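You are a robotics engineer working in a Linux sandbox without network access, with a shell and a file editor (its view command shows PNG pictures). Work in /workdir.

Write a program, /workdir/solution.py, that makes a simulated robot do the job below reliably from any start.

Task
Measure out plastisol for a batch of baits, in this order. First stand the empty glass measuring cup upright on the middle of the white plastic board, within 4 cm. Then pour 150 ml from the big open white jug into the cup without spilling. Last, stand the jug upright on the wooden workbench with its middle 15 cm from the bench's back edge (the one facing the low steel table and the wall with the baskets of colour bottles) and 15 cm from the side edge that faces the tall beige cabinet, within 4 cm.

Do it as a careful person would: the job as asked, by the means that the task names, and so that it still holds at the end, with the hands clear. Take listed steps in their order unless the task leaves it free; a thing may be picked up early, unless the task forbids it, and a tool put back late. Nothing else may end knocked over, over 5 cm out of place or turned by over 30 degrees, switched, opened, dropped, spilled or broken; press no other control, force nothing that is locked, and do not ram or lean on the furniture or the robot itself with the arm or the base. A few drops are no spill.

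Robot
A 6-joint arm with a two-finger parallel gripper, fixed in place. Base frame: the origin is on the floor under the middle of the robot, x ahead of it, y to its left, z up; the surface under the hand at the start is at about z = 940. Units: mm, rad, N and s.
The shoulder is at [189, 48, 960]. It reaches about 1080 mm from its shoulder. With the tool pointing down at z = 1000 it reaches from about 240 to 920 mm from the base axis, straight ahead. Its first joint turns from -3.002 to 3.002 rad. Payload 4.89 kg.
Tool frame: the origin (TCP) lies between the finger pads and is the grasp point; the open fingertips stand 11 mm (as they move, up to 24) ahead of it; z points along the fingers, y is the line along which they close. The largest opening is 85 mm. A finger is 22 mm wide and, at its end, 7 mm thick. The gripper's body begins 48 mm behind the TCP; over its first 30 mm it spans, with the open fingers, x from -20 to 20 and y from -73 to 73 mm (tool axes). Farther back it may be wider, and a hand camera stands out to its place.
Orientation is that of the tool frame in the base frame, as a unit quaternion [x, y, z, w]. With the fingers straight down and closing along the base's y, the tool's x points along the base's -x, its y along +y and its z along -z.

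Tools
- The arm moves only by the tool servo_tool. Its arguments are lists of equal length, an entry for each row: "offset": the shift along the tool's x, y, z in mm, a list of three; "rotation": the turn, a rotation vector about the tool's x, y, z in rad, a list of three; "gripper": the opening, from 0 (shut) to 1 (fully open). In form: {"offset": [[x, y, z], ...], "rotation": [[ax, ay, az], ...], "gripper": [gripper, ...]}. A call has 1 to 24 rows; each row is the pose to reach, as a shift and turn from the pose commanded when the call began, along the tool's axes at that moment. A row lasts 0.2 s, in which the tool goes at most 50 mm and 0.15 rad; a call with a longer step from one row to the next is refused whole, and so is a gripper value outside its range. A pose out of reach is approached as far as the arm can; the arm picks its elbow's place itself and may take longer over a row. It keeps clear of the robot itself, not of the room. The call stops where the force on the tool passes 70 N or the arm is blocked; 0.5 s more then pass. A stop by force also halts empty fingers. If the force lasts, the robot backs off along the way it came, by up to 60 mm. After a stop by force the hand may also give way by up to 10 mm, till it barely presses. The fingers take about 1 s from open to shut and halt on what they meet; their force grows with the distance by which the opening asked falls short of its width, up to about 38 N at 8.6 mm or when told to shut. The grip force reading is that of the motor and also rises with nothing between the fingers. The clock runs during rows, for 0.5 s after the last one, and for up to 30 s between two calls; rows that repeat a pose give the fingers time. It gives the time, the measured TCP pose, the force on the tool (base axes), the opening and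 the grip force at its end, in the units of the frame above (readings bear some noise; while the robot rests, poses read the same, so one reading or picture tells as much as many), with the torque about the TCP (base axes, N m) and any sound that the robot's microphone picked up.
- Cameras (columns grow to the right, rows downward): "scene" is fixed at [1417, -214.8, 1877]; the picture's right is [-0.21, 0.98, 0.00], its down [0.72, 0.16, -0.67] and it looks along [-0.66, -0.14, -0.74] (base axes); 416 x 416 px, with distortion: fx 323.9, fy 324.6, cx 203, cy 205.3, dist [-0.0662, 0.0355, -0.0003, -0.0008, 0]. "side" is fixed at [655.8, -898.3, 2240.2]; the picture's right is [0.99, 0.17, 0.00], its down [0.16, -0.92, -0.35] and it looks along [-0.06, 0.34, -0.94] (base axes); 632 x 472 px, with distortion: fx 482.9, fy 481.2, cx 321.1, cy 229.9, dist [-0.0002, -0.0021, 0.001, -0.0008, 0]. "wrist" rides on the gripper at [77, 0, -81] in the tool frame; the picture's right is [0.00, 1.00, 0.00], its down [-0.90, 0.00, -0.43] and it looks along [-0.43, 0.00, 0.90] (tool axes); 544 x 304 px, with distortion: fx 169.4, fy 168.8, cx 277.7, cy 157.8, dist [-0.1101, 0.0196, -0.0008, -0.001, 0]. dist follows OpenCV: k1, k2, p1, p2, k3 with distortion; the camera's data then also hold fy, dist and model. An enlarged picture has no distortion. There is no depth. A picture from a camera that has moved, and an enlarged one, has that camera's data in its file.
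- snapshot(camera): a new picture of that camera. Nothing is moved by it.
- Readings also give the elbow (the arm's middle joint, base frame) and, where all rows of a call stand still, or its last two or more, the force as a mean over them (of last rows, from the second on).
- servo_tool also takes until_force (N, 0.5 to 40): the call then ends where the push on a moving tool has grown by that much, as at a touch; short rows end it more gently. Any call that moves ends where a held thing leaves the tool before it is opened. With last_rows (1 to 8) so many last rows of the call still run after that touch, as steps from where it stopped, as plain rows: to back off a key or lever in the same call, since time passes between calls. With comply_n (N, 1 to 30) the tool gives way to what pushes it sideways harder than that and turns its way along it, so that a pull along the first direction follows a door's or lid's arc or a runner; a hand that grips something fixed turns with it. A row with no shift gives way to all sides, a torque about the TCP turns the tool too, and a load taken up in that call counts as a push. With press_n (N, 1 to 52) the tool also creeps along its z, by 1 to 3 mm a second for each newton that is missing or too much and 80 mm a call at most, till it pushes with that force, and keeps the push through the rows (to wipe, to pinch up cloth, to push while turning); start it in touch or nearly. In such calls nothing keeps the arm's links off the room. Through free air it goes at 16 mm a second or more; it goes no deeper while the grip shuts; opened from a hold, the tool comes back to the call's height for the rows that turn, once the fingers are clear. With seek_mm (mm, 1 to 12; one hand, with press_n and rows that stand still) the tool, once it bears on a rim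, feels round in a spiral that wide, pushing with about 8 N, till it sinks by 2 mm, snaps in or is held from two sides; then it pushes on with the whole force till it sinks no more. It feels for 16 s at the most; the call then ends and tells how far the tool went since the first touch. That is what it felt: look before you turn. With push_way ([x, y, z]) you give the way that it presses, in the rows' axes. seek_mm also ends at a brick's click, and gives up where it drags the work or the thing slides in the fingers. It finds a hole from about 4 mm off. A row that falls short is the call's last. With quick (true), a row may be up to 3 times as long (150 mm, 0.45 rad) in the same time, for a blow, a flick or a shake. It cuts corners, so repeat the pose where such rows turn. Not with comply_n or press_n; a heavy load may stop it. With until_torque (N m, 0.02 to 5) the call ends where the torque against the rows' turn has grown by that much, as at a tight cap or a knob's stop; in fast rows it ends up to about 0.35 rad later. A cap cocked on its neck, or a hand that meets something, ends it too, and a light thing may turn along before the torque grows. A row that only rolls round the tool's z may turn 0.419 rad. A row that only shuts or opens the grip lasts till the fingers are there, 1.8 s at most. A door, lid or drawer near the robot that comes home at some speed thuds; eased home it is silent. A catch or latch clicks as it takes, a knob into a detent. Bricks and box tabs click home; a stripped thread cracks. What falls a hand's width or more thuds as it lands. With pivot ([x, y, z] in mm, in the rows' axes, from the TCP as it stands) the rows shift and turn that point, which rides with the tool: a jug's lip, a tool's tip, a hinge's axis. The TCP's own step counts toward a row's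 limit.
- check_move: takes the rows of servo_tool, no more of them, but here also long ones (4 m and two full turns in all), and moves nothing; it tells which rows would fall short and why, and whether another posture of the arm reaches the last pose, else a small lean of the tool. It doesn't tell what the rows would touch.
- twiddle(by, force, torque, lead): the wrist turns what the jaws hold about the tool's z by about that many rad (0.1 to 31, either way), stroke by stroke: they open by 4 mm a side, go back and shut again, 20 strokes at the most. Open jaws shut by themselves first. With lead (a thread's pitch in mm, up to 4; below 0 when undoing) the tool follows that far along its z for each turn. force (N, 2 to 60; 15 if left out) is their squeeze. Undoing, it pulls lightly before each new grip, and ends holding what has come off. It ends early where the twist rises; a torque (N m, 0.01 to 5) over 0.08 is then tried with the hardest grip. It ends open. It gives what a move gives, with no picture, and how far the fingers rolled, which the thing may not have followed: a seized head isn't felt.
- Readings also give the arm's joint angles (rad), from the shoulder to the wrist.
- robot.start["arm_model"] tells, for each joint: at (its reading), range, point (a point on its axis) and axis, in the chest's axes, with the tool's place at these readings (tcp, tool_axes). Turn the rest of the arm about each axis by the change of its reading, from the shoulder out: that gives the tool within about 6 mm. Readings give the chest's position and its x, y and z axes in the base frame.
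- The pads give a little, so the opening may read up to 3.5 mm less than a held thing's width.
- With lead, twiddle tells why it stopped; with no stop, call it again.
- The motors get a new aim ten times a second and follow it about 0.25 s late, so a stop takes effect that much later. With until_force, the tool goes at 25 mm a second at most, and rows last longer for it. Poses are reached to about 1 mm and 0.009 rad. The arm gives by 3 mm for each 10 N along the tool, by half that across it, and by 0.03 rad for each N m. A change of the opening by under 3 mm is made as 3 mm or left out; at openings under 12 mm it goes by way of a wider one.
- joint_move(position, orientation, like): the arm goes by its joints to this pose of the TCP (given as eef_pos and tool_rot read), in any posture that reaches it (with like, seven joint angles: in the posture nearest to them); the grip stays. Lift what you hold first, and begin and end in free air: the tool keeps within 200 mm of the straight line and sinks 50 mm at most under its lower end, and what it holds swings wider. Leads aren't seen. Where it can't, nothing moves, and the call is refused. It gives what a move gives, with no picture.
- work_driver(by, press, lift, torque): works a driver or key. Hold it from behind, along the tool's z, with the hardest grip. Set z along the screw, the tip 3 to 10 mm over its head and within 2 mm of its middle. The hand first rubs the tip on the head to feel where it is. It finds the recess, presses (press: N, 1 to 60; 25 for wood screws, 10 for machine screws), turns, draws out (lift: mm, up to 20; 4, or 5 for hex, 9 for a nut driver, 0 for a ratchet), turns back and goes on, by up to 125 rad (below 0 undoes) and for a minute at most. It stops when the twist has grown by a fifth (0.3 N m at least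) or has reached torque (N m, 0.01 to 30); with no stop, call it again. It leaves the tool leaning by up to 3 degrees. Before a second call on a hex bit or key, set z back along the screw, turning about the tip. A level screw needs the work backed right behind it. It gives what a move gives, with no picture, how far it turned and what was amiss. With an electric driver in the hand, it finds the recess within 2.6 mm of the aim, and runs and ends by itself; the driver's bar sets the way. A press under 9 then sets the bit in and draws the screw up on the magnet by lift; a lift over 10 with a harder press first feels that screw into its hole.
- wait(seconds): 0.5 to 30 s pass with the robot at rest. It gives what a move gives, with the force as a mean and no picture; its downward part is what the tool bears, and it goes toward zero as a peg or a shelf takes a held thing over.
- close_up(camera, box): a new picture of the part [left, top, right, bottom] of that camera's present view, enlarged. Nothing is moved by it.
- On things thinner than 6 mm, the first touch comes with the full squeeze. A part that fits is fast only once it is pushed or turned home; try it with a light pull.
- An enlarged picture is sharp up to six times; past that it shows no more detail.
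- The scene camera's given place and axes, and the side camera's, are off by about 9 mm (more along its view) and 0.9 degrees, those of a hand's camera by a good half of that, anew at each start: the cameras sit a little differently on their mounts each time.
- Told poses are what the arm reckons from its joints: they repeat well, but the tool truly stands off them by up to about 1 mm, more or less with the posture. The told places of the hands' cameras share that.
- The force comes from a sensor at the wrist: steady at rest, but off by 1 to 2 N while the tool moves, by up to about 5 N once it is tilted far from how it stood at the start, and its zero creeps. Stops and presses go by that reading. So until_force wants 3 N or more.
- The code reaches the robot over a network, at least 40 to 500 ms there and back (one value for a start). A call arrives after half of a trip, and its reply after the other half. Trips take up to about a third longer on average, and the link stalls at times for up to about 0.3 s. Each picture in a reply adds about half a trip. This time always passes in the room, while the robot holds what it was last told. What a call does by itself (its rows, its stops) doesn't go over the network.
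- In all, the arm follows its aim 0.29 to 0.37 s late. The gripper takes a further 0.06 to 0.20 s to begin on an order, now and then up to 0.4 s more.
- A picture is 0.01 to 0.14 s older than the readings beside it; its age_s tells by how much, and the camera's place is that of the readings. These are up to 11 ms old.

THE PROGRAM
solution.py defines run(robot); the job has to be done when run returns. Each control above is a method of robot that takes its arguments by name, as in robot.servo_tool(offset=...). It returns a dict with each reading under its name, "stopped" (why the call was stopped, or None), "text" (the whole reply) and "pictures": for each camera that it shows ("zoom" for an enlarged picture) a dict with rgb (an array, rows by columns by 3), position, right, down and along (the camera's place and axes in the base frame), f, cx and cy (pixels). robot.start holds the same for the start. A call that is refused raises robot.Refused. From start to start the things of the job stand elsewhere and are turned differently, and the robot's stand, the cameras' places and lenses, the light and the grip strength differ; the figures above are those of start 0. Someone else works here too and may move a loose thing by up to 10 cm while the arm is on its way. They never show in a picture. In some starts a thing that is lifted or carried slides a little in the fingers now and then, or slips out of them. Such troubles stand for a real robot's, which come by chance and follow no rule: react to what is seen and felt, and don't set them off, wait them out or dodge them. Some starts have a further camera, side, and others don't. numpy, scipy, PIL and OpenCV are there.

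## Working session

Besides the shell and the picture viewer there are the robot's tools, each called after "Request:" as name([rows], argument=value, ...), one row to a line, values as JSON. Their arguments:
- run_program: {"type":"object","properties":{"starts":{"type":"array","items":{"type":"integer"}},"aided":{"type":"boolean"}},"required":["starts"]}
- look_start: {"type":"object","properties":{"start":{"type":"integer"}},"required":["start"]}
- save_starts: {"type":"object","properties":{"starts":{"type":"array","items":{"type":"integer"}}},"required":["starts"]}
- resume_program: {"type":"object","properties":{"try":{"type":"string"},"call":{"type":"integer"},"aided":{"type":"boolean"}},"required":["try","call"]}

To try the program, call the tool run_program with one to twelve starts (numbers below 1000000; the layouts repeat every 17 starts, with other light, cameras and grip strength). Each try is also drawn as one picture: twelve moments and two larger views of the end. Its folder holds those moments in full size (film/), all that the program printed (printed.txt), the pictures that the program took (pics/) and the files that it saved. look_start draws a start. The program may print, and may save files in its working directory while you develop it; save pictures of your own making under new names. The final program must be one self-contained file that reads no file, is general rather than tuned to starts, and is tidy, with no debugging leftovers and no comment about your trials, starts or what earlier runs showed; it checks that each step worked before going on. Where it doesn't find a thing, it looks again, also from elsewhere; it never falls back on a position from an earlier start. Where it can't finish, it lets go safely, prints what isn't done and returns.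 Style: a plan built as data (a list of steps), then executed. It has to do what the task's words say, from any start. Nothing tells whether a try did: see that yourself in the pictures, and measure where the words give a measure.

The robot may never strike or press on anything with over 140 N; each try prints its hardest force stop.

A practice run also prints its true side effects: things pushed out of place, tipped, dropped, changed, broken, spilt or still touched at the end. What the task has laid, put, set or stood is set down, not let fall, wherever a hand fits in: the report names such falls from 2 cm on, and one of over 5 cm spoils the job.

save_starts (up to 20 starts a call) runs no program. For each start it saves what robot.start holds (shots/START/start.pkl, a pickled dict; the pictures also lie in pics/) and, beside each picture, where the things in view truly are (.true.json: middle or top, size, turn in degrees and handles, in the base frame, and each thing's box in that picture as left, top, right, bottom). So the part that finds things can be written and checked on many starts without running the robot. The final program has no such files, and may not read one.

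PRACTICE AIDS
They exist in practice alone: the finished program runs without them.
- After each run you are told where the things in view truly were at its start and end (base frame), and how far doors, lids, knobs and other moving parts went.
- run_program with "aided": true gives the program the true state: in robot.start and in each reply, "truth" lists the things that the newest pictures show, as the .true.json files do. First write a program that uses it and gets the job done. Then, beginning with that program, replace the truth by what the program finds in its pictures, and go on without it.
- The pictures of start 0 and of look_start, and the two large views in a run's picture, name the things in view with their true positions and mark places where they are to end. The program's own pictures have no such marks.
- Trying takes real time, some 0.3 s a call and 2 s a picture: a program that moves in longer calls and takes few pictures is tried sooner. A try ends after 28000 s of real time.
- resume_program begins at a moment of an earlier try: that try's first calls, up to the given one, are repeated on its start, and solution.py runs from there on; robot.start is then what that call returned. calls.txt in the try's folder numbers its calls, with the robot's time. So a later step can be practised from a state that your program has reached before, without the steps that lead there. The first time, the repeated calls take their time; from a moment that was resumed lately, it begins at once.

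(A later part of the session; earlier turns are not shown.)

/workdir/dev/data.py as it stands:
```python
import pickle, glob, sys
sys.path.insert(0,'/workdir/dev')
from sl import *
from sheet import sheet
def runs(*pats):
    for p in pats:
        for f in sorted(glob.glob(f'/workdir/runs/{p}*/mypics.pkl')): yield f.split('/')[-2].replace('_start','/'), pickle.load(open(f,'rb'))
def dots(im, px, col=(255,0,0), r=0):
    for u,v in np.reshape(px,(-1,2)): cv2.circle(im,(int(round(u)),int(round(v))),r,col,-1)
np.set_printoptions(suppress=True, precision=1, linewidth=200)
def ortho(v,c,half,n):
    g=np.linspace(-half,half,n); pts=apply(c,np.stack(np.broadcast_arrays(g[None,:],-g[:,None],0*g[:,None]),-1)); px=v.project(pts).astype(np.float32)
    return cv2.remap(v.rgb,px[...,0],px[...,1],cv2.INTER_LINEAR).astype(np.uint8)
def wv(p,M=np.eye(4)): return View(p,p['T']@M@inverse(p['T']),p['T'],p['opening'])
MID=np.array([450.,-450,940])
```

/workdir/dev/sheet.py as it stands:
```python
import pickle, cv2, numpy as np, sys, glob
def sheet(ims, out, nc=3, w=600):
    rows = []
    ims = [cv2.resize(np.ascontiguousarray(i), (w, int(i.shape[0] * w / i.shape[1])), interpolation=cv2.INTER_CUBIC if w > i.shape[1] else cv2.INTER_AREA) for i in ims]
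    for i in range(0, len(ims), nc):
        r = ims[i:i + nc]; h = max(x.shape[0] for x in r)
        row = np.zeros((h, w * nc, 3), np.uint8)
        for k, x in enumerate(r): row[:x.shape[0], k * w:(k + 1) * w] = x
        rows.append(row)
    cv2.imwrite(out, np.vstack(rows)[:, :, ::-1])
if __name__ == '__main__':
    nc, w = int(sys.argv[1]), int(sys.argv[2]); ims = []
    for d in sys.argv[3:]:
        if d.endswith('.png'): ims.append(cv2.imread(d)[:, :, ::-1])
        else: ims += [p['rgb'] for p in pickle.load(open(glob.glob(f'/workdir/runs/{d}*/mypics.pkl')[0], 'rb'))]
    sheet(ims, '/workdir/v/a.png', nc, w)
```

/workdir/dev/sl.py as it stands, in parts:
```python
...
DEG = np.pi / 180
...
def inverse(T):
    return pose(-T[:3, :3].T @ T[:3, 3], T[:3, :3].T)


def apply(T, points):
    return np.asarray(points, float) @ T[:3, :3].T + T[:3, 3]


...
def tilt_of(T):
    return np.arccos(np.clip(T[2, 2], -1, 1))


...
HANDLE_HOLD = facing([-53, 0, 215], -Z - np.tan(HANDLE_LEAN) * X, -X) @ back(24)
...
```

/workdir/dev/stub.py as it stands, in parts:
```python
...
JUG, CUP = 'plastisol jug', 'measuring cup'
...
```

Request:
run_program(starts=[21,133,105,122,128,141,158,170,137,42,140,153], aided=true)

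```text
start 21: the program ran to its end; ended at 182 s after 135 calls; force stops 0; side effects: none; picture: runs/052_start21/film.png
truly, at the start (base frame, mm): measuring cup middle [370.0, -500.0, 998.0], turned 0.0 degrees; white board top [780.0, -372.0, 950.0], turned 0.0 degrees; plastisol jug middle [364.0, -325.0, 1084.0], turned -77.0 degrees; workbench top top [770.0, -630.0, 940.0], turned 0.0 degrees
truly, at the end (base frame, mm): measuring cup middle [780.0, -364.0, 1009.0], turned -64.0 degrees; white board top [780.0, -372.0, 950.0], turned 0.0 degrees; plastisol jug middle [437.0, -402.0, 1084.0], turned -165.0 degrees; workbench top top [770.0, -630.0, 940.0], turned 0.0 degrees; plastic board middle [780.0, -372.0, 945.0], turned 0.0 degrees; olive grub middle [708.0, -643.0, 949.0], turned 3.0 degrees; olive grub middle [774.0, -638.0, 949.0], turned 3.0 degrees; olive grub middle [706.0, -662.0, 949.0], turned 2.0 degrees; olive grub middle [774.0, -657.0, 949.0], turned 0.0 degrees; olive grub middle [707.0, -682.0, 949.0], turned 4.0 degrees; olive grub middle [774.0, -677.0, 949.0], turned 3.0 degrees; olive grub middle [703.0, -702.0, 949.0], turned 1.0 degrees; olive grub middle [773.0, -697.0, 949.0], turned 1.0 degrees; olive grub middle [701.0, -721.0, 949.0], turned 2.0 degrees; olive grub middle [773.0, -716.0, 949.0], turned 4.0 degrees; lime stonefly middle [607.0, -704.0, 948.0]
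 Could not stand the cup on the middle of the board: the fingers met the cup on their way in.
W5.8 afar 2.0 W6.4 W5.1 s0/2,14 s0/2,14 s7/7,17 afar 1.8 d0.00 
POUR az 115/-18 cam 11 el 64 cupyaw -63 trip 0.05 grip 22 t125 ~104 5 24+8(g106/0.0) |105 29+11(g26/0.0) |106 32+13(g26/0.4) 40+8(g36/0.4) |108 56+14(g59/0.3) 74+12(g77/0.2) |109 92+16(g98/0.3) 113+13(g118/0.1) |110 145+16(g148/0.2) stop155 END 154+0(g151/0.3) s8/7,17 s11/11,17 Done: about 154 ml poured; the cup stands 7 mm and the jug 4 mm from their places.
t171 bench [ 280. -255.] board [ 779. -372.]

start 133: the program ran to its end; ended at 252 s after 136 calls; force stops 0; side effects: none; picture: runs/052_start133/film.png
truly, at the start (base frame, mm): measuring cup middle [270.0, -500.0, 998.0], turned 0.0 degrees; white board top [680.0, -372.0, 950.0], turned 0.0 degrees; plastisol jug middle [261.0, -323.0, 1084.0], turned -10.0 degrees; workbench top top [670.0, -630.0, 940.0], turned 0.0 degrees; black stonefly middle [289.0, -706.0, 947.0], turned 50.0 degrees
truly, at the end (base frame, mm): measuring cup middle [673.0, -365.0, 1009.0], turned -26.0 degrees; white board top [680.0, -372.0, 950.0], turned 0.0 degrees; plastisol jug middle [333.0, -404.0, 1084.0], turned -150.0 degrees; workbench top top [670.0, -630.0, 940.0], turned 0.0 degrees; plastic board middle [680.0, -372.0, 945.0], turned 0.0 degrees; olive grub middle [608.0, -643.0, 949.0], turned 3.0 degrees; olive grub middle [674.0, -638.0, 949.0], turned 3.0 degrees; olive grub middle [606.0, -662.0, 949.0], turned 2.0 degrees; olive grub middle [674.0, -657.0, 949.0], turned 0.0 degrees; lime stonefly middle [510.0, -645.0, 948.0]; olive grub middle [607.0, -682.0, 949.0], turned 4.0 degrees; olive grub middle [674.0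, -677.0, 949.0], turned 3.0 degrees; olive grub middle [603.0, -702.0, 949.0], turned 1.0 degrees; olive grub middle [673.0, -697.0, 949.0], turned 1.0 degrees; lime stonefly middle [507.0, -676.0, 948.0]; olive grub middle [673.0, -716.0, 949.0], turned 4.0 degrees
 W6.2 afar 2.6 W6.1 W6.1 s1/2,15 s0/2,16 s0/2,16 afar 2.3 d0.00 
POUR az 215/18 cam -28 el 58 cupyaw -26 trip 0.45 grip 32 t159 ~104 0 0 ~107 4 35+7(g115/0.2) |108 64+12(g115/0.3) |109 105+12(g115/0.4) 114+6(g115/0.3) |110 123+8(g116/0.2) |111 134+9(g115/0.2) 133+7(g115/0.2) 129+5(g115/0.2) |112 137+8(g116/0.1) stop151 END 129+0(g115/0.1) stop138 END 121+0(g24/0.1) dip114 stop130 END 140+0(g24/0.0) dip115 s0/2,15 s1/2,15 Done: about 140 ml poured; the cup stands 3 mm and the jug 2 mm from their places.
t235 bench [ 182. -255.] board [ 687. -371.]

start 105: the program ran to its end; ended at 277 s after 202 calls; force stops 0; side effects: jug tipped; jug was dropped, not set down; picture: runs/052_start105/film.png
truly, at the start (base frame, mm): measuring cup middle [370.0, -550.0, 998.0], turned 0.0 degrees; white board top [780.0, -422.0, 950.0], turned 0.0 degrees; plastisol jug middle [394.0, -376.0, 1084.0], turned 7.0 degrees; workbench top top [770.0, -680.0, 940.0], turned 0.0 degrees
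truly, at the end (base frame, mm): measuring cup middle [781.0, -415.0, 1009.0], turned -89.0 degrees; white board top [780.0, -422.0, 950.0], turned 0.0 degrees; plastisol jug middle [823.0, -577.0, 1083.0], turned 117.0 degrees; workbench top top [770.0, -680.0, 940.0], turned 0.0 degrees
 W6.3 afar 2.4 W5.5 W6.5 s1/2,14 s4/4,15 s12/13,17 afar 2.2 d0.16 
POUR az 110/-18 cam 11 el 64 cupyaw -89 trip 0.10 grip 23 t120 ~103 1 1 ~106 0 0 ~109 22+20(g26/0.4) 32+10(g30/0.9) |110 43+14(g44/0.8) 70+14(g75/0.2) |112 91+18(g92/0.2) 113+14(g116/0.3) 133+12(g143/0.1) 137+11(g141/0.1) 142+11(g143/0.1) stop150 END 146+0(g139/0.2) Could not pour 150 ml into the cup: stopped in row 6: the held thing left the tool; the commanded pose is now the measured one.
Could not stand the jug 15 cm from the bench's back and side edges: the jug is not where it was.
Could not find the bench, the board, the cup and the jug: the jug is not to be seen.
Could not find the bench, the board, the cup and the jug: the jug is not to be seen.
Could not find the bench, the board, the cup and the jug: the jug is not to be seen.
Could not find the bench, the board, the cup and the jug: the jug is not to be seen.
Could not find the bench, the board, the cup and the jug: the jug is not to be seen.
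Not done: find the bench, the board, the cup and the jug; stand the jug 15 cm from the bench's back and side edges; check both places and take the hand away.
t275 bench [ 282. -305.] board [ 779. -421.]

start 122: the program ran to its end; ended at 208 s after 123 calls; force stops 0; side effects: none; picture: runs/052_start122/film.png
truly, at the start (base frame, mm): measuring cup middle [370.0, -550.0, 998.0], turned 0.0 degrees; white board top [780.0, -422.0, 950.0], turned 0.0 degrees; plastisol jug middle [394.0, -376.0, 1084.0], turned 7.0 degrees; workbench top top [770.0, -680.0, 940.0], turned 0.0 degrees
truly, at the end (base frame, mm): measuring cup middle [792.0, -420.0, 1009.0], turned -148.0 degrees; white board top [780.0, -422.0, 950.0], turned 0.0 degrees; plastisol jug middle [431.0, -453.0, 1084.0], turned -165.0 degrees; workbench top top [770.0, -680.0, 940.0], turned 0.0 degrees; plastic board middle [780.0, -422.0, 945.0], turned 0.0 degrees; olive grub middle [774.0, -688.0, 949.0], turned 3.0 degrees; olive grub middle [708.0, -693.0, 949.0], turned 3.0 degrees; olive grub middle [774.0, -707.0, 949.0], turned 0.0 degrees; lime stonefly middle [610.0, -695.0, 948.0]; olive grub middle [706.0, -712.0, 949.0], turned 2.0 degrees; olive grub middle [774.0, -727.0, 949.0], turned 3.0 degrees; olive grub middle [707.0, -732.0, 949.0], turned 4.0 degrees; lime stonefly middle [607.0, -726.0, 948.0]; mould top middle [960.0, -675.0, 963.0], turned -18.0 degrees; olive grub middle [773.0, -747.0, 949.0], turned 1.0 degrees; grub mould middle [960.0, -675.0, 954.0], turned -18.0 degrees
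 W6.3 afar 2.2 W6.1 W7.0 s0/2,16 s0/2,14 s3/4,16 afar 2.2 d0.00 
POUR az 165/-18 cam 77 el 65 cupyaw -148 trip 0.35 grip 36 t142 ~102 0 0 ~105 15+10(g161/0.1) |106 43+15(g138/0.1) 45+7(g135/0.1) |107 56+10(g138/0.0) |108 71+12(g138/0.0) 81+7(g136/0.1) |110 109+10(g341/0.0) |111 140+12(g138/0.0) stop152 END 153+0(g138/0.1) s3/4,15 s2/4,16 Done: about 153 ml poured; the cup stands 6 mm and the jug 2 mm from their places.
t196 bench [ 282. -301.] board [ 782. -420.]

start 128: the program ran to its end; ended at 193 s after 120 calls; force stops 0; side effects: none; picture: runs/052_start128/film.png
truly, at the start (base frame, mm): measuring cup middle [270.0, -450.0, 998.0], turned 0.0 degrees; white board top [680.0, -322.0, 950.0], turned 0.0 degrees; plastisol jug middle [370.0, -281.0, 1084.0], turned 165.0 degrees; workbench top top [670.0, -580.0, 940.0], turned 0.0 degrees
truly, at the end (base frame, mm): measuring cup middle [684.0, -328.0, 1009.0], turned 102.0 degrees; white board top [680.0, -322.0, 950.0], turned 0.0 degrees; plastisol jug middle [335.0, -353.0, 1084.0], turned -120.0 degrees; workbench top top [670.0, -580.0, 940.0], turned 0.0 degrees; plastic board middle [680.0, -322.0, 945.0], turned 0.0 degrees; olive grub middle [608.0, -593.0, 949.0], turned 3.0 degrees; olive grub middle [674.0, -588.0, 949.0], turned 3.0 degrees; olive grub middle [606.0, -612.0, 949.0], turned 2.0 degrees; olive grub middle [674.0, -607.0, 949.0], turned 0.0 degrees; lime stonefly middle [510.0, -595.0, 948.0]; olive grub middle [607.0, -632.0, 949.0], turned 4.0 degrees; olive grub middle [674.0, -627.0, 949.0], turned 3.0 degrees; lime stonefly middle [507.0, -626.0, 948.0]; olive grub middle [603.0, -652.0, 949.0], turned 1.0 degrees; olive grub middle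 [673.0, -647.0, 949.0], turned 1.0 degrees; olive grub middle [601.0, -671.0, 949.0], turned 2.0 degrees
 W6.0 afar 2.1 W6.0 W6.2 s1/4,16 s5/6,18 s10/10,19 afar 2.7 d0.00 
POUR az 190/-18 cam 101 el 67 cupyaw 103 trip 0.25 grip 40 t128 ~104 3 6 ~107 30+16(g56/0.4) 69+10(g73/0.6) |108 92+15(g93/0.1) 112+9(g109/0.4) |109 126+12(g126/0.4) 133+12(g165/0.1) 141+12(g143/0.1) stop152 END 154+0(g160/0.1) s10/11,19 s11/12,19 Done: about 154 ml poured; the cup stands 4 mm and the jug 3 mm from their places.
t179 bench [ 182. -206.] board [ 681. -322.]

start 141: the program ran to its end; ended at 223 s after 133 calls; force stops 0; side effects: none; picture: runs/052_start141/film.png
truly, at the start (base frame, mm): measuring cup middle [320.0, -550.0, 998.0], turned 0.0 degrees; white board top [730.0, -422.0, 950.0], turned 0.0 degrees; plastisol jug middle [349.0, -374.0, 1084.0], turned -93.0 degrees; workbench top top [720.0, -680.0, 940.0], turned 0.0 degrees
truly, at the end (base frame, mm): measuring cup middle [717.0, -422.0, 1009.0], turned -37.0 degrees; white board top [730.0, -422.0, 950.0], turned 0.0 degrees; plastisol jug middle [381.0, -455.0, 1084.0], turned -165.0 degrees; workbench top top [720.0, -680.0, 940.0], turned 0.0 degrees; plastic board middle [730.0, -422.0, 945.0], turned 0.0 degrees; olive grub middle [724.0, -688.0, 949.0], turned 3.0 degrees; olive grub middle [658.0, -693.0, 949.0], turned 3.0 degrees; olive grub middle [724.0, -707.0, 949.0], turned 0.0 degrees; olive grub middle [656.0, -712.0, 949.0], turned 2.0 degrees; olive grub middle [724.0, -727.0, 949.0], turned 3.0 degrees; olive grub middle [657.0, -732.0, 949.0], turned 4.0 degrees; mould top middle [910.0, -675.0, 963.0], turned -18.0 degrees; grub mould middle [910.0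, -675.0, 954.0], turned -18.0 degrees; olive grub middle [723.0, -747.0, 949.0], turned 1.0 degrees; olive grub middle [653.0, -752.0, 949.0], turned 1.0 degrees; olive grub middle [723.0, -766.0, 949.0], turned 4.0 degrees
 W5.4 afar 2.5 W4.8 W5.9 s0/2,15 s0/2,14 s5/6,17 afar 2.5 d0.06 
POUR az 110/-18 cam 6 el 64 cupyaw -52 trip 0.35 grip 32 t138 ~104 0 0 ~107 0 0 ~111 1 4 ~114 22+15(g28/0.0) 37+8(g45/0.0) |115 72+14(g80/0.1) 99+10(g115/0.1) |116 126+14(g126/0.1) 133+12(g128/0.1) stop150 END 150+0(g174/0.1) s12/12,16 s14/15,17 Done: about 150 ml poured; the cup stands 7 mm and the jug 4 mm from their places.
t200 bench [ 231. -305.] board [ 727. -422.]

start 158: the program ran to its end; ended at 176 s after 125 calls; force stops 0; side effects: none; picture: runs/052_start158/film.png
truly, at the start (base frame, mm): measuring cup middle [320.0, -550.0, 998.0], turned 0.0 degrees; white board top [730.0, -422.0, 950.0], turned 0.0 degrees; plastisol jug middle [349.0, -374.0, 1084.0], turned -93.0 degrees; workbench top top [720.0, -680.0, 940.0], turned 0.0 degrees
truly, at the end (base frame, mm): measuring cup middle [728.0, -412.0, 1009.0], turned -55.0 degrees; white board top [730.0, -422.0, 950.0], turned 0.0 degrees; plastisol jug middle [383.0, -451.0, 1084.0], turned -166.0 degrees; workbench top top [720.0, -680.0, 940.0], turned 0.0 degrees; plastic board middle [730.0, -422.0, 945.0], turned 0.0 degrees; olive grub middle [724.0, -688.0, 949.0], turned 3.0 degrees; olive grub middle [658.0, -693.0, 949.0], turned 3.0 degrees; olive grub middle [724.0, -707.0, 949.0], turned 0.0 degrees; olive grub middle [656.0, -712.0, 949.0], turned 2.0 degrees; lime stonefly middle [560.0, -695.0, 948.0]; olive grub middle [724.0, -727.0, 949.0], turned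 3.0 degrees; olive grub middle [657.0, -732.0, 949.0], turned 4.0 degrees; mould top middle [910.0, -675.0, 963.0], turned -18.0 degrees; grub mould middle [910.0, -675.0, 954.0], turned -18.0 degrees; lime stonefly middle [557.0, -726.0, 948.0]; olive grub middle [723.0, -747.0, 949.0], turned 1.0 degrees
 W5.8 afar 2.4 W5.2 W5.3 s0/2,14 s1/2,13 s2/2,14 afar 1.9 d0.00 
POUR az 215/18 cam -25 el 61 cupyaw -55 trip 0.10 grip 21 t125 ~104 2 6 ~108 30+22(g25/0.3) 60+19(g62/0.6) 76+12(g77/0.5) |109 100+14(g101/0.8) 117+10(g118/0.6) |110 129+14(g129/0.5) 132+12(g130/0.6) 135+11(g138/0.6) 138+10(g136/0.6) 142+10(g142/0.6) stop150 END 149+0(g25/0.1) s2/2,14 s1/2,14 Done: about 149 ml poured; the cup stands 6 mm and the jug 3 mm from their places.
t168 bench [ 234. -304.] board [ 729. -423.]

start 170: the program ran to its end; ended at 183 s after 132 calls; force stops 0; side effects: none; picture: runs/052_start170/film.png
truly, at the start (base frame, mm): measuring cup middle [270.0, -500.0, 998.0], turned 0.0 degrees; white board top [680.0, -372.0, 950.0], turned 0.0 degrees; plastisol jug middle [261.0, -314.0, 1084.0], turned 4.0 degrees; workbench top top [670.0, -630.0, 940.0], turned 0.0 degrees
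truly, at the end (base frame, mm): measuring cup middle [670.0, -372.0, 1009.0], turned 11.0 degrees; white board top [680.0, -372.0, 950.0], turned 0.0 degrees; plastisol jug middle [330.0, -406.0, 1084.0], turned -150.0 degrees; workbench top top [670.0, -630.0, 940.0], turned 0.0 degrees; plastic board middle [680.0, -372.0, 945.0], turned 0.0 degrees; olive grub middle [674.0, -638.0, 949.0], turned 3.0 degrees; olive grub middle [608.0, -643.0, 949.0], turned 3.0 degrees; olive grub middle [674.0, -657.0, 949.0], turned 0.0 degrees; olive grub middle [606.0, -662.0, 949.0], turned 2.0 degrees; mould top middle [860.0, -625.0, 963.0], turned -18.0 degrees; grub mould middle [860.0, -625.0, 954.0], turned -18.0 degrees; mould top middle [1037.0, -457.0, 960.0], turned 12.0 degrees; olive grub middle [674.0, -677.0, 949.0], turned 3.0 degrees; stonefly mould middle [1037.0, -457.0, 952.0], turned 12.0 degrees; olive grub middle [607.0, -682.0, 949.0], turned 4.0 degrees; olive grub middle [673.0, -697.0, 949.0], turned 1.0 degrees
 W6.3 afar 1.9 W6.0 W6.7 s1/2,14 s1/2,14 s2/4,15 afar 1.9 d0.00 
POUR az 115/-18 cam 9 el 62 cupyaw 12 trip 0.10 grip 21 t127 ~102 0 0 ~106 1 5 ~109 25+20(g26/0.5) 32+10(g30/0.6) |110 46+14(g45/0.3) 67+12(g67/0.1) |111 82+15(g80/0.2) 103+12(g103/0.3) |112 118+16(g116/0.0) 132+10(g130/0.2) 136+9(g133/0.2) 139+9(g138/0.1) 142+8(g158/0.1) stop150 END 150+0(g154/0.3) s3/4,15 s2/4,15 Done: about 150 ml poured; the cup stands 2 mm and the jug 3 mm from their places.
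t176 bench [ 182. -255.] board [ 681. -371.]

start 137: the program ran to its end; ended at 269 s after 180 calls; force stops 0; side effects: none; picture: runs/052_start137/film.png
truly, at the start (base frame, mm): measuring cup middle [320.0, -500.0, 998.0], turned 0.0 degrees; white board top [730.0, -372.0, 950.0], turned 0.0 degrees; plastisol jug middle [400.0, -326.0, 1084.0], turned -15.0 degrees; workbench top top [720.0, -630.0, 940.0], turned 0.0 degrees
truly, at the end (base frame, mm): measuring cup middle [720.0, -373.0, 1009.0], turned -19.0 degrees; white board top [730.0, -372.0, 950.0], turned 0.0 degrees; plastisol jug middle [551.0, -430.0, 1095.0], turned 180.0 degrees; workbench top top [720.0, -630.0, 940.0], turned 0.0 degrees; plastic board middle [730.0, -372.0, 945.0], turned 0.0 degrees; olive grub middle [658.0, -643.0, 949.0], turned 3.0 degrees; olive grub middle [724.0, -638.0, 949.0], turned 3.0 degrees; lime stonefly middle [560.0, -645.0, 948.0]; olive grub middle [656.0, -662.0, 949.0], turned 2.0 degrees; olive grub middle [724.0, -657.0, 949.0], turned 0.0 degrees; olive grub middle [657.0, -682.0, 949.0], turned 4.0 degrees; olive grub middle [724.0, -677.0, 949.0], turned 3.0 degrees; lime stonefly middle [557.0, -676.0, 948.0]; olive grub middle [653.0, -702.0, 949.0], turned 1.0 degrees; olive grub middle [723.0, -697.0, 949.0], turned 1.0 degrees; mould top middle [910.0, -625.0, 963.0], turned -18.0 degrees
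 W6.0 afar 2.1 W6.0 W6.0 s0/2,16 Could not bring the jug over the cup: the jug has left the fingers.
Could not bring the jug over the cup: the jug is not where it was.
Could not find the bench, the board, the cup and the jug: the jug is not to be seen.
Could not bring the jug over the cup: the jug did not come up with the hand.
Could not bring the jug over the cup: the jug has been moved.
Could not bring the jug over the cup: the jug has been moved.
Could not bring the jug over the cup: the jug has been moved.
Not done: bring the jug over the cup; pour 150 ml into the cup; stand the jug 15 cm from the bench's back and side edges; check both places and take the hand away.
t254 bench [ 231. -256.] board [ 727. -369.]

start 42: the program ran to its end; ended at 375 s after 222 calls; force stops 0; side effects: none; picture: runs/052_start42/film.png
truly, at the start (base frame, mm): measuring cup middle [370.0, -500.0, 998.0], turned 0.0 degrees; white board top [780.0, -372.0, 950.0], turned 0.0 degrees; plastisol jug middle [474.0, -336.0, 1084.0], turned 12.0 degrees; workbench top top [770.0, -630.0, 940.0], turned 0.0 degrees
truly, at the end (base frame, mm): measuring cup middle [791.0, -370.0, 1009.0], turned -157.0 degrees; white board top [780.0, -372.0, 950.0], turned 0.0 degrees; plastisol jug middle [431.0, -406.0, 1084.0], turned -165.0 degrees; workbench top top [770.0, -630.0, 940.0], turned 0.0 degrees; plastic board middle [780.0, -372.0, 945.0], turned 0.0 degrees; olive grub middle [774.0, -638.0, 949.0], turned 3.0 degrees; olive grub middle [708.0, -643.0, 949.0], turned 3.0 degrees; olive grub middle [774.0, -657.0, 949.0], turned 0.0 degrees; olive grub middle [706.0, -662.0, 949.0], turned 2.0 degrees; lime stonefly middle [610.0, -645.0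, 948.0]; olive grub middle [774.0, -677.0, 949.0], turned 3.0 degrees; olive grub middle [707.0, -682.0, 949.0], turned 4.0 degrees; mould top middle [960.0, -625.0, 963.0], turned -18.0 degrees; grub mould middle [960.0, -625.0, 954.0], turned -18.0 degrees; lime stonefly middle [607.0, -676.0, 948.0]; olive grub middle [773.0, -697.0, 949.0], turned 1.0 degrees
 W5.8 afar 2.8 W5.5 W6.8 s1/2,15 s1/2,14 s2/2,16 afar 2.6 d0.00 
POUR az 110/18 cam -158 el 35 cupyaw -157 trip 0.25 grip 30 t136 Could not pour 150 ml into the cup: row 1 steps farther than a row can; nothing moved.
s3/4,15 W6.8 s0/2,15 s0/2,16 s1/2,17 afar 2.6 d0.00 
POUR az 110/18 cam -158 el 35 cupyaw -157 trip 0.30 grip 30 t194 Could not pour 150 ml into the cup: row 1 steps farther than a row can; nothing moved.
s2/3,18 W6.6 s0/2,15 s1/2,16 s2/3,17 afar 2.6 d0.00 
POUR az 110/18 cam -158 el 35 cupyaw -157 trip 0.35 grip 30 t253 Could not pour 150 ml into the cup: row 1 steps farther than a row can; nothing moved.
s2/3,17 W6.5 s0/2,15 s1/2,15 s2/3,15 afar 2.6 d0.00 
POUR az 110/18 cam -158 el 35 cupyaw -157 trip 0.25 grip 30 t311 ~103 0 0 ~106 21+16(g18/0.6) 37+8(g36/0.3) |107 54+12(g55/1.0) 76+9(g77/1.4) |108 96+14(g98/1.4) 115+9(g115/1.5) |109 130+12(g130/1.3) 136+12(g136/1.6) stop150 END 150+0(g151/1.5) s2/3,15 s2/3,16 Done: about 150 ml poured; the cup stands 2 mm and the jug 4 mm from their places.
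t362 bench [ 282. -256.] board [ 778. -372.]

start 140: the program ran to its end; ended at 263 s after 177 calls; force stops 0; side effects: none; picture: runs/052_start140/film.png
truly, at the start (base frame, mm): measuring cup middle [370.0, -500.0, 998.0], turned 0.0 degrees; white board top [780.0, -372.0, 950.0], turned 0.0 degrees; plastisol jug middle [364.0, -325.0, 1084.0], turned -77.0 degrees; workbench top top [770.0, -630.0, 940.0], turned 0.0 degrees
truly, at the end (base frame, mm): measuring cup middle [789.0, -374.0, 1009.0], turned -169.0 degrees; white board top [780.0, -372.0, 950.0], turned 0.0 degrees; plastisol jug middle [431.0, -406.0, 1084.0], turned -161.0 degrees; workbench top top [770.0, -630.0, 940.0], turned 0.0 degrees; plastic board middle [780.0, -372.0, 945.0], turned 0.0 degrees; olive grub middle [774.0, -638.0, 949.0], turned 3.0 degrees; olive grub middle [708.0, -643.0, 949.0], turned 3.0 degrees; olive grub middle [774.0, -657.0, 949.0], turned 0.0 degrees; olive grub middle [706.0, -662.0, 949.0], turned 2.0 degrees; lime stonefly middle [610.0, -645.0, 948.0]; olive grub middle [774.0, -677.0, 949.0], turned 3.0 degrees; mould top middle [960.0, -625.0, 963.0], turned -18.0 degrees; grub mould middle [960.0, -625.0, 954.0], turned -18.0 degrees; olive grub middle [707.0, -682.0, 949.0], turned 4.0 degrees; mould top middle [1137.0, -457.0, 960.0], turned 12.0 degrees; olive grub middle [773.0, -697.0, 949.0], turned 1.0 degrees
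 W6.2 afar 2.1 W5.7 W4.9 s1/2,13 s3/4,15 s8/8,17 afar 2.4 d0.00 
POUR az 105/18 cam -168 el 52 cupyaw -169 trip 0.15 grip 30 t135 ~104 6 19+6(g164/0.2) |105 36+12(g136/0.2) 51+8(g118/0.2) |106 93+13(g120/0.1) 113+8(g112/0.1) |108 121+12(g112/0.2) 126+6(g119/0.2) |109 131+10(g125/0.1) 132+8(g119/0.0) 133+7(g126/0.1) 138+5(g126/0.1) 132+0(g125/0.1) stop132 END 132+0(g126/0.0) stop141 END 140+0(g136/0.1) dip110 s10/12,18 Could not stand the jug 15 cm from the bench's back and side edges: the jug has left the fingers.
Could not stand the jug 15 cm from the bench's back and side edges: stopped in row 4: the held thing left the tool; the commanded pose is now the measured one.
W5.4 Done: about 140 ml poured; the cup stands 7 mm and the jug 1 mm from their places.
t253 bench [ 283. -256.] board [ 783. -370.]

start 153: the program ran to its end; ended at 212 s after 150 calls; force stops 0; side effects: none; picture: runs/052_start153/film.png
truly, at the start (base frame, mm): measuring cup middle [270.0, -500.0, 998.0], turned 0.0 degrees; white board top [680.0, -372.0, 950.0], turned 0.0 degrees; plastisol jug middle [261.0, -314.0, 1084.0], turned 4.0 degrees; workbench top top [670.0, -630.0, 940.0], turned 0.0 degrees; black stonefly middle [289.0, -706.0, 947.0], turned 50.0 degrees; brown stonefly middle [342.0, -700.0, 947.0], turned 170.0 degrees
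truly, at the end (base frame, mm): measuring cup middle [671.0, -373.0, 1009.0], turned 7.0 degrees; white board top [680.0, -372.0, 950.0], turned 0.0 degrees; plastisol jug middle [337.0, -405.0, 1084.0], turned -150.0 degrees; workbench top top [670.0, -630.0, 940.0], turned 0.0 degrees; plastic board middle [680.0, -372.0, 945.0], turned 0.0 degrees; olive grub middle [674.0, -638.0, 949.0], turned 3.0 degrees; olive grub middle [608.0, -643.0, 949.0], turned 3.0 degrees; olive grub middle [674.0, -657.0, 949.0], turned 0.0 degrees; olive grub middle [606.0, -662.0, 949.0], turned 2.0 degrees; mould top middle [860.0, -625.0, 963.0], turned -18.0 degrees; grub mould middle [860.0, -625.0, 954.0], turned -18.0 degrees; olive grub middle [674.0, -677.0, 949.0], turned 3.0 degrees; mould top middle [1037.0, -457.0, 960.0], turned 12.0 degrees; lime stonefly middle [510.0, -645.0, 948.0]; stonefly mould middle [1037.0, -457.0, 952.0], turned 12.0 degrees; olive grub middle [607.0, -682.0, 949.0], turned 4.0 degrees
 W5.8 afar 2.5 W6.5 Could not bring the jug over the cup: stopped in row 6: the held thing left the tool; the commanded pose is now the measured one.
W6.1 W6.6 s2/2,15 s0/2,15 s7/7,16 afar 2.1 d0.01 
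POUR az 115/-18 cam 3 el 52 cupyaw 8 trip 0.15 grip 29 t154 ~102 0 3 ~106 10+8(g149/0.1) |107 58+20(g70/0.2) 57+11(g88/0.2) |108 81+15(g88/0.2) 91+10(g92/0.2) |109 95+11(g92/0.1) |110 97+12(g92/0.1) 97+6(g88/0.1) |111 98+8(g95/0.2) |112 110+12(g21/0.0) 118+8(g118/0.5) |113 157+15(g189/0.2) stop170 END 200+0(g203/0.8) s11/10,16 s19/20,17 Done: about 200 ml poured; the cup stands 4 mm and the jug 6 mm from their places.
t205 bench [ 182. -255.] board [ 679. -373.]
```

```bash
cd /workdir/dev && cat > s1.py <<'EOF'
from data import *
for r in sys.argv[1:]:
    L=pickle.load(open(f'../runs/{r}/log.pkl','rb')); print(r); last=None; held=0
    for k,l in enumerate(L):
        o=l['opening']
        if o is not None: held = 2 if 12<o<22 else held-1
        if held<=0: continue
        t=l['truth'][JUG]; fresh=t!=last; last=t
        if l['name'] in('snapshot','close_up'):
            if fresh and l['tag']!='pour': c,h=apply(inverse(l['T']),[t['centre'],t['handles'][0]]); print('   c',c,'h',h,'z',t['centre'][2],end='')
        elif l['name']!='wait' and l['tag']!='pour': print('\n',k,l['tag'],l['time'],'tilt %.0f'%(tilt_of(l['T']@inverse(HANDLE_HOLD))/DEG),o,l['gripper_force'],(l['stopped'] or '')[:18],end='')
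    print()
EOF
python3 s1.py 052_start105 052_start137 052_start140 052_start153; python3 - <<'EOF'
from data import *
ims=[]
for n,P in runs('052*start105','052*start153'):
    ims+=[p['rgb'] for p in P if p['tag']=='hold' and p['kind']=='snapshot'][-3:]+[p['rgb'] for p in P if p['tag'] in('afar','back')][-2:]
sheet(ims,'../v/a.png',5,390)
EOF
```

```text
052_start105

 62 near jug 102.7 tilt 0 16.8 22.7 
 63 near jug 105.0 tilt 26 16.8 22.8 
 64 near jug 106.5 tilt 26 16.8 23.2 
 67 hold 110.5 tilt 88 16.8 22.8    c [-76.9  -0.2  75.5] h [ 1.1  0.3 14.6] z 1180.0
 69 hold 114.8 tilt 93 16.8 23.1    c [-95.4   2.2  66.4] h [-9.4  0.8 16.6] z 1164.0   c [-95.4   2.2  66.4] h [-9.4  0.8 16.6] z 1164.0
 72 empty 117.4 tilt 111 16.8 23.0 
 76 empty 121.5 tilt 114 16.8 22.8 
 100 back 136.8 tilt 116 16.8 22.8 
 103 back 141.1 tilt 93 0.0 18.5 stopped in row 6: 
052_start137

 66 near jug 114.9 tilt 0 16.8 32.1 
 67 near jug 117.2 tilt 26 16.8 32.5 
 68 near jug 118.8 tilt 26 16.8 32.1 
 71 hold 123.0 tilt 89 0.0 21.8 
052_start140

 64 near jug 116.6 tilt 0 16.9 29.4 
 65 near jug 119.0 tilt 26 16.9 29.7 
 66 near jug 120.7 tilt 26 16.9 29.4 
 69 hold 125.1 tilt 88 16.9 29.7    c [-76.3   0.6  76. ] h [ 1.8  1.4 14.7] z 1182.0
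 71 hold 129.4 tilt 93 16.9 29.4    c [-85.    2.2  73.7] h [-3.7  2.3 17.4] z 1174.0   c [-85.3   2.5  74.6] h [-4.   2.5 18.3] z 1174.0
 74 empty 132.4 tilt 109 16.9 29.9 
 78 empty 136.9 tilt 112 16.9 30.6 
 102 back 152.4 tilt 109 16.9 30.0 
 105 back 158.0 tilt 110 16.9 29.7    c [-86.    1.1  73.3] h [-4.9  0.6 17.3] z 1165.0
 108 back 162.2 tilt 93 16.9 29.6 
 110 hold 164.4 tilt 103 16.9 30.3 
 111 hold 168.6 tilt 99 16.9 29.7 
 112 hold 171.9 tilt 50 0.0 20.1 
052_start153

 82 near jug 135.6 tilt 0 16.9 28.7 
 83 near jug 137.9 tilt 25 16.9 28.7 
 84 near jug 139.4 tilt 26 16.9 29.2 
 87 hold 144.3 tilt 89 16.9 28.6    c [-71.   -0.4  78.8] h [ 3.9 -0.2 14.7] z 1188.0
 89 hold 148.6 tilt 93 16.9 29.2    c [-83.    0.5  73. ] h [-1.8 -0.  16. ] z 1175.0   c [-84.4   0.   74. ] h [-3.1  0.4 16.5] z 1174.0
 92 empty 151.2 tilt 106 16.9 28.8 
 96 empty 155.4 tilt 109 16.9 29.5 
 124 back 174.5 tilt 113 16.9 28.7 
 127 back 178.6 tilt 93 16.9 28.2 
 129 hold 180.9 tilt 104 16.9 28.6 
 130 hold 184.4 tilt 100 16.6 28.6 
 131 hold 187.7 tilt 52 15.8 28.7 
 133 hold 189.1 tilt 58 15.8 28.3 
 134 hold 191.4 tilt 59 15.8 29.1 stopped in row 8: 
 135 hold 194.5 tilt 19 15.8 29.6 
 136 hold 195.8 tilt 19 31.7 0.4 
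```

View /workdir/v/a.png

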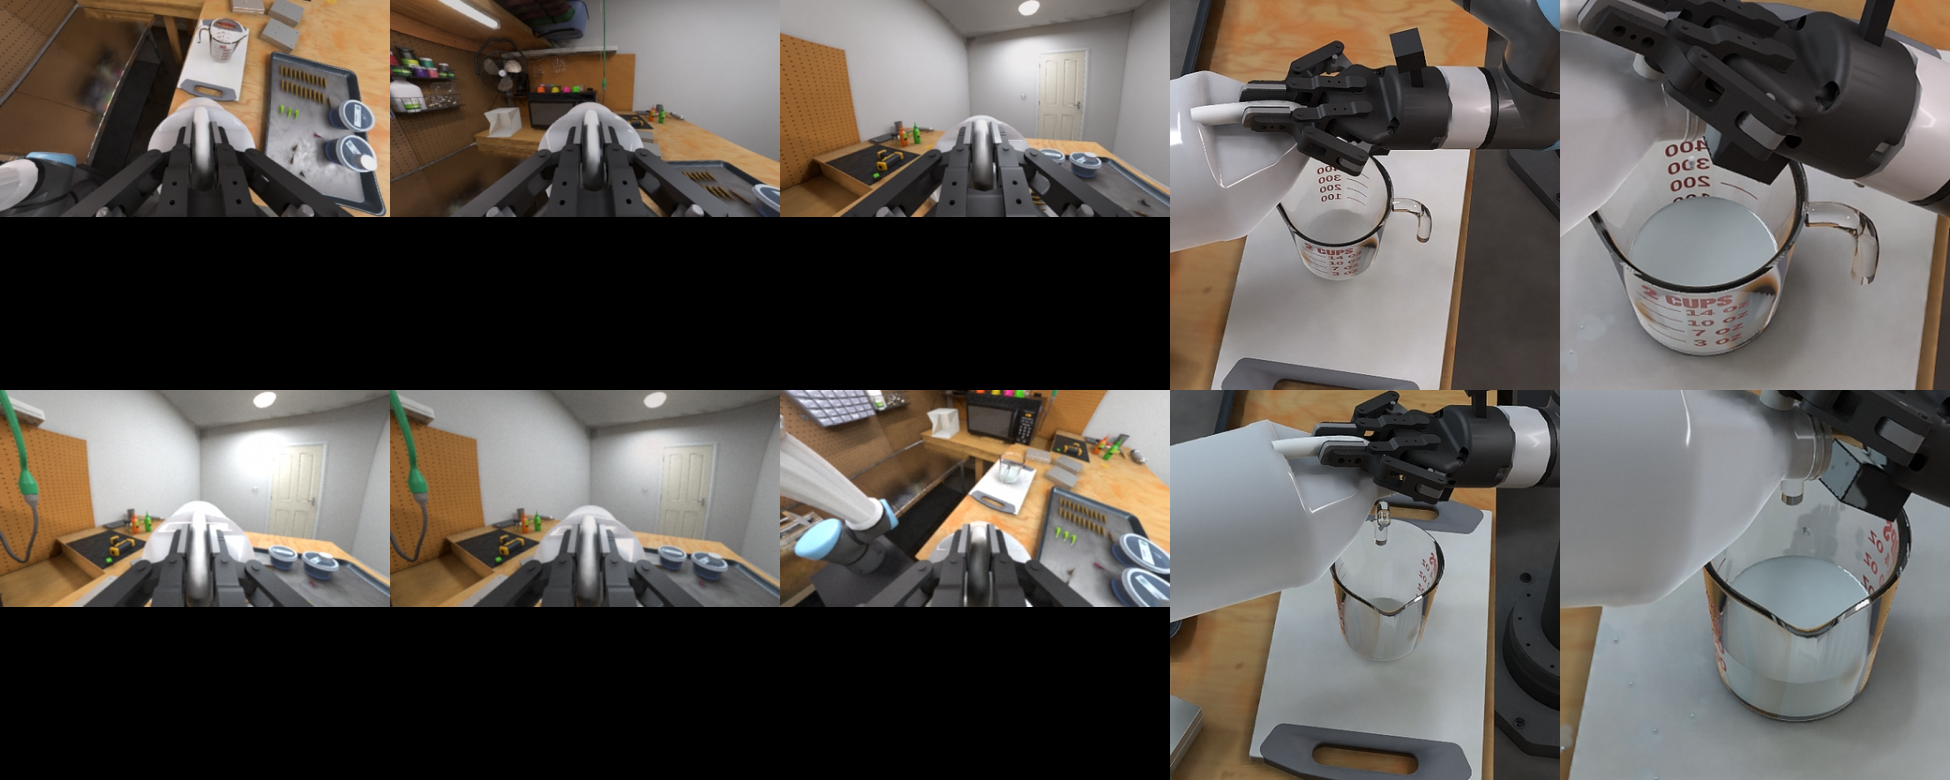

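View /workdir/runs/052_start137/film.png

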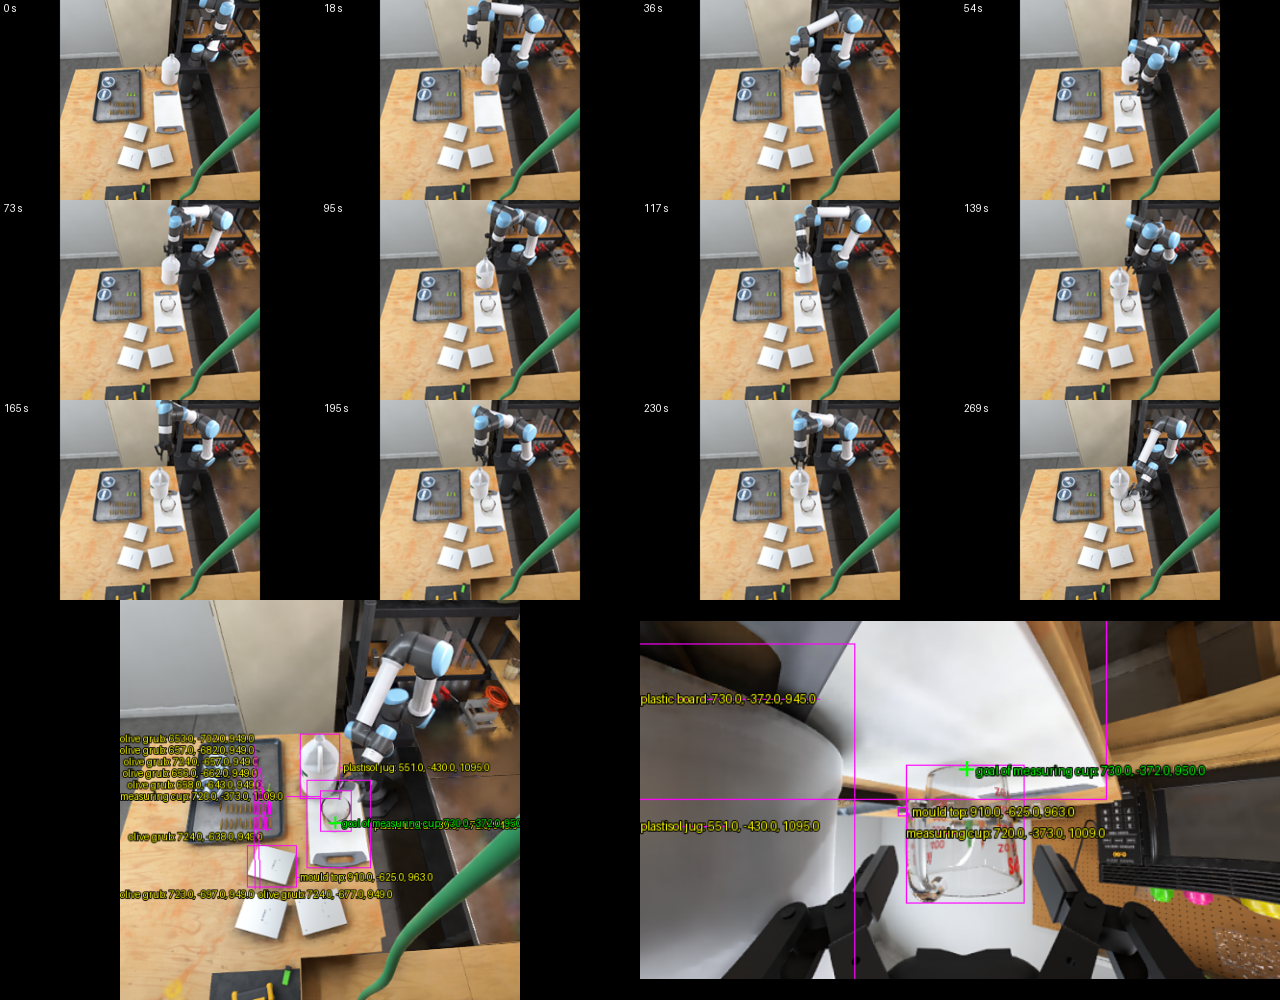

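```bash
cd /workdir/dev && ls; grep -h "^def " xl.py lib.py old_*.py 2>/dev/null | sort -u | tr '\n' ' ' | cut -c1-1500; for i in 1 2 3 4 5 6 7 8 9 10 11 12; do echo "--e$i"; head -c 420 e$i.py; done
```

```text
an14.py
an30.py
an39.py
an8.py
b1.py
b2.py
b3.py
base.py
d1.py
d2.py
d3.py
d4.py
data.py
e1.py
e10.py
e11.py
e12.py
e13.py
e14.py
e15.py
e16.py
e17.py
e18.py
e19.py
e2.py
e20.py
e21.py
e3.py
e4.py
e5.py
e6.py
e7.py
e8.py
e9.py
ed.py
fake.py
fit8.py
fit9.py
g1.py
g2.py
kin.py
lib.py
lim.pkl
lim2.pkl
mm.pkl
old_arm.py
pick.py
plot.py
prof.py
r1.py
r2.py
r3.py
s1.py
sheet.py
sl.py
stub.py
surv.py
surveys.pkl
t1.py
t2.py
t3.py
t4.py
t5.py
t6.py
t7.py
t8.py
v1.py
v10.py
v11.py
v2.py
v3.py
v4.py
v5.py
v6.py
v7.py
v8.py
v9.py
x.py
xl.py
def along(lam=17, r=70, h=194): def apply(T, points): def arm_points(q): def between(a, b, count): def box_distance(points, low, high): def cam_pose(eye, target, up): def clearance(q): def facing(position, z, x_hint): def fk(q): def frame(z, xhint): def gap(A, B): def hand_balls(opening): def heading(angle): def hook(side, gam, al, s, h=224): def ik(p, R, flip=1): def in_hand(a): def inverse(T): def jgo(a, p, R): def joints_for(tool, flip): def like(q): return [float(x) for x in (q[0], q[1], 0, q[2], q[3], q[4], q[5])] def line(A, B, mm, rad): def move_jug(a, P, yaw): def ortho(pic, o, ex, ey, nx, ny): def place_cup(a, yaw=-40): def pose(position=(0, 0, 0), axes=np.eye(3)): def project(pic, P): def put_jug(a, J, G): def qof(a): return np.delete(np.array(a.r['joint angles']), 2) def rays(pic, uv): def rocked(th): return pose([66, 0, 8]) @ turn(Y, th * DEG) @ pose([-66, 0, -8]) def rotvec(T): def run(robot): def segment_distance(points, a, b): def standing(position, yaw): def swing(P, th, G, pt): def take_jug(a): def tilt_of(T): def tool_pose(q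): def true_cup(t): def true_jug(t): def true_space(t, opening=85, jug=True, cup=True, load=()): def turn(axis, a): def turn(axis, angle): def twist(shift, vector): def unit(v): def wrap(angle): def yaw_of(T): def zoom_on(a, c, size, tag, cam='wrist'): 
--e1
def run(robot):
    a = Arm(robot)
    print(robot.start['truth'])
    J = np.array(a.truth['plastisol jug']['centre']); C = np.array(a.truth['measuring cup']['centre'])
    def zoom_on(c, size, tag):
        pic = dict(robot.start['pictures']['wrist'])
        R = a.R; Cc = R @ turn([0,1,0], -CAM_T)
        pic.update(position=a.p + R @ CAM_P, along=Cc[:,2], right=Cc[:,1], down=-Cc[:,0])
        u = project(pic, c)[--e2
def run(robot):
    a = Arm(robot)
    J = np.array(a.truth['plastisol jug']['centre']); C = np.array(a.truth['measuring cup']['centre'])
    zoom_on(a, np.array([-50,-100,1250.]), 450, 'mast', 'scene')
    zoom_on(a, J+[0,0,20], 170, 'j', 'scene')
    def chk(P):
        p0, R0 = a.p, a.R
        return robot.check_move(offset=[(R0.T @ (p - p0)).tolist() for p, R in P],
                rotation=[Rot.from_matrix(R0.T--e3
def run(robot):
    a = Arm(robot)
    T = a.truth['plastisol jug']; yaw = np.radians(T['yaw']); f = np.array([np.cos(yaw), np.sin(yaw), 0])
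    J = np.array(T['centre']) + 2 * f; J[2] = 940; side = np.cross(Z, f)
    al = np.radians(30); z = f * np.cos(al) - Z * np.sin(al); R = frame(z, Z)
    G = J - 62 * f + 220 * Z
    def rep(tag, s=1):
        r = a.note(robot.wait(seconds=s)); T = a.truth['plastisol jug']
    --e4
def run(robot):
    a = Arm(robot); log = []
    def rep(tag, s=1.5):
        r = a.note(robot.wait(seconds=s)); log.append((tag, r['time'], a.p, a.R, r['mean force'], r['wrist_torque'], qof(a)))
    rep('s'); rep('s')
    R0 = frame([0.6, -0.5, -0.6], Z); p0 = np.array([700, -150, 1250.])
    a.go([a.p[0], a.p[1], 1320]); a.go([500,-150,1320]); jgo(a, p0, R0)
    for i in range(20): rep('rest', 10)
    for k in rang--e5
import re, time
def run(robot):
    a = Arm(robot); rng = np.random.default_rng(1); log = []
    def chk(P):
        p0, R0 = a.p, a.R
        return robot.check_move(offset=[(R0.T @ (p - p0)).tolist() for p, R in P],
                rotation=[Rot.from_matrix(R0.T @ R).as_rotvec().tolist() for p, R in P], gripper=[1] * len(P))['text']
    jgo(a, *fk(np.array([-0.3, 0.2, 1.0, 1.5, 1.5, 0])))
    for flip in (1, -1):
 --e6
def hv(a): return np.array([np.cos(a), np.sin(a), 0])
def run(robot):
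    a = Arm(robot); log = []
    def rep(tag, s=1, name='plastisol jug', pr=True):
        r = a.note(robot.wait(seconds=s)); T = a.truth[name]
        log.append((tag, r['time'], a.p, a.R, r['mean force'], r['wrist_torque'], qof(a), dict(a.truth), r['text']))
        if pr: print(tag, r['time'], r['mean force'], r['wrist_torque'], r['opening'], T[--e7
def hv(a): return np.array([np.cos(a), np.sin(a), 0])
def run(robot):
    a = Arm(robot); a.g = 0
    def rep(tag, s=1, name='plastisol jug', pr=True):
        r = a.note(robot.wait(seconds=s)); T = a.truth[name]
        if pr: print(tag, r['mean force'][2], r['wrist_torque'], r['opening'], r['gripper_force'], (a.R.T @ (T['centre'] - a.p)).round(), T['tilt'], qof(a).round(1))
    rep('s')
    a.go([500, -380, 1260], --e8
def hv(a): return np.array([np.cos(a), np.sin(a), 0])
def run(robot):
    a = Arm(robot)
    def rep(tag, s=1, name='plastisol jug', pr=True):
        r = a.note(robot.wait(seconds=s)); T = a.truth[name]
        if pr: print(tag, r['mean force'][2], r['wrist_torque'], r['opening'], r['gripper_force'], (a.R.T @ (T['centre'] - a.p)).round(), T['tilt'])
    T = a.truth['plastisol jug']; yaw = np.radians(T['yaw']); J = n--e9
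def main(a):
    a.grip(0)
    B = np.array(a.truth['white board']['top'])
    T = facing(B + [-80, 0, 45], -Z, -X); a.to(T); f0 = a.wait(1)['mean force'][2]
    a.go(pose([0, 0, -35]) @ T, v=1.5, until_force=5); print('tip', a.T[2, 3] - 950, a.wait(1)['mean force'][2] - f0, a.T[2, 3] - 950); a.go(pose([0, 0, 30]) @ T)
    first = True
    wall = lambda h: np.interp(h, [185, 202, 220, 238, 255], [50, 45, 36.5, 29, 22--e10
def main(a):
    J = true_jug(a.truth); G = hook(1, 35, 25, 17)
    a.grip(0.28)
    a.to(J @ G @ pose([0, 0, -45])); a.rep('pre'); a.zoom(apply(J, [-40, 0, 230]), 70)
    a.go(J @ G, v=5); a.rep('at'); a.grip(0); a.rep('shut'); a.zoom(apply(J, [-40, 0, 230]), 70)
    a.go(pose([0, 0, 50]) @ J @ G, v=10); a.rep('up')
    for th in (30, 50, 60, 70, 80, 90, 80, 0):
        P = pose([60 + th, -th * .7, 50]) @ J @ pose([--e11
def main(a):
    a.grip(20 / 85); op = a.r['opening']; print(op)
    B = np.array(a.truth['white board']['top']) + [-60, 0, 0]
    first = True
    for gam in (90, 70, 50, 40, 30, 24, 18):
        g = gam * DEG; z = np.cos(g) * X - np.sin(g) * Z
        h = 24 * np.sin(g) + (op / 2 + 7) * np.cos(g)
        T = facing(B + (h + 20) * Z, z, Y); (a.to if first else a.go)(T); first = False
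        f0 = a.wait(1)['mean for--e12
def trial(a, side, gam, al, e, h):
    print('TRIAL', gam, al, e, h)
    J = true_jug(a.truth); G = hook(side, gam, al, e, h); G0 = hook(side, 65, al, e, h)
    if a.truth[JUG]['tilt'] > 1: raise Trouble('tilted')
    a.grip(0.3)
    a.to(J @ G0 @ pose([0, 0, -40]), 1)
    a.go(J @ G0 @ pose([0, 0, -6]), v=4); a.grip(19 / 85); a.go(J @ G0, v=3); a.rep('in')
    a.rows([J @ hook(side, g, al, e, h) for g in np.linspace
```

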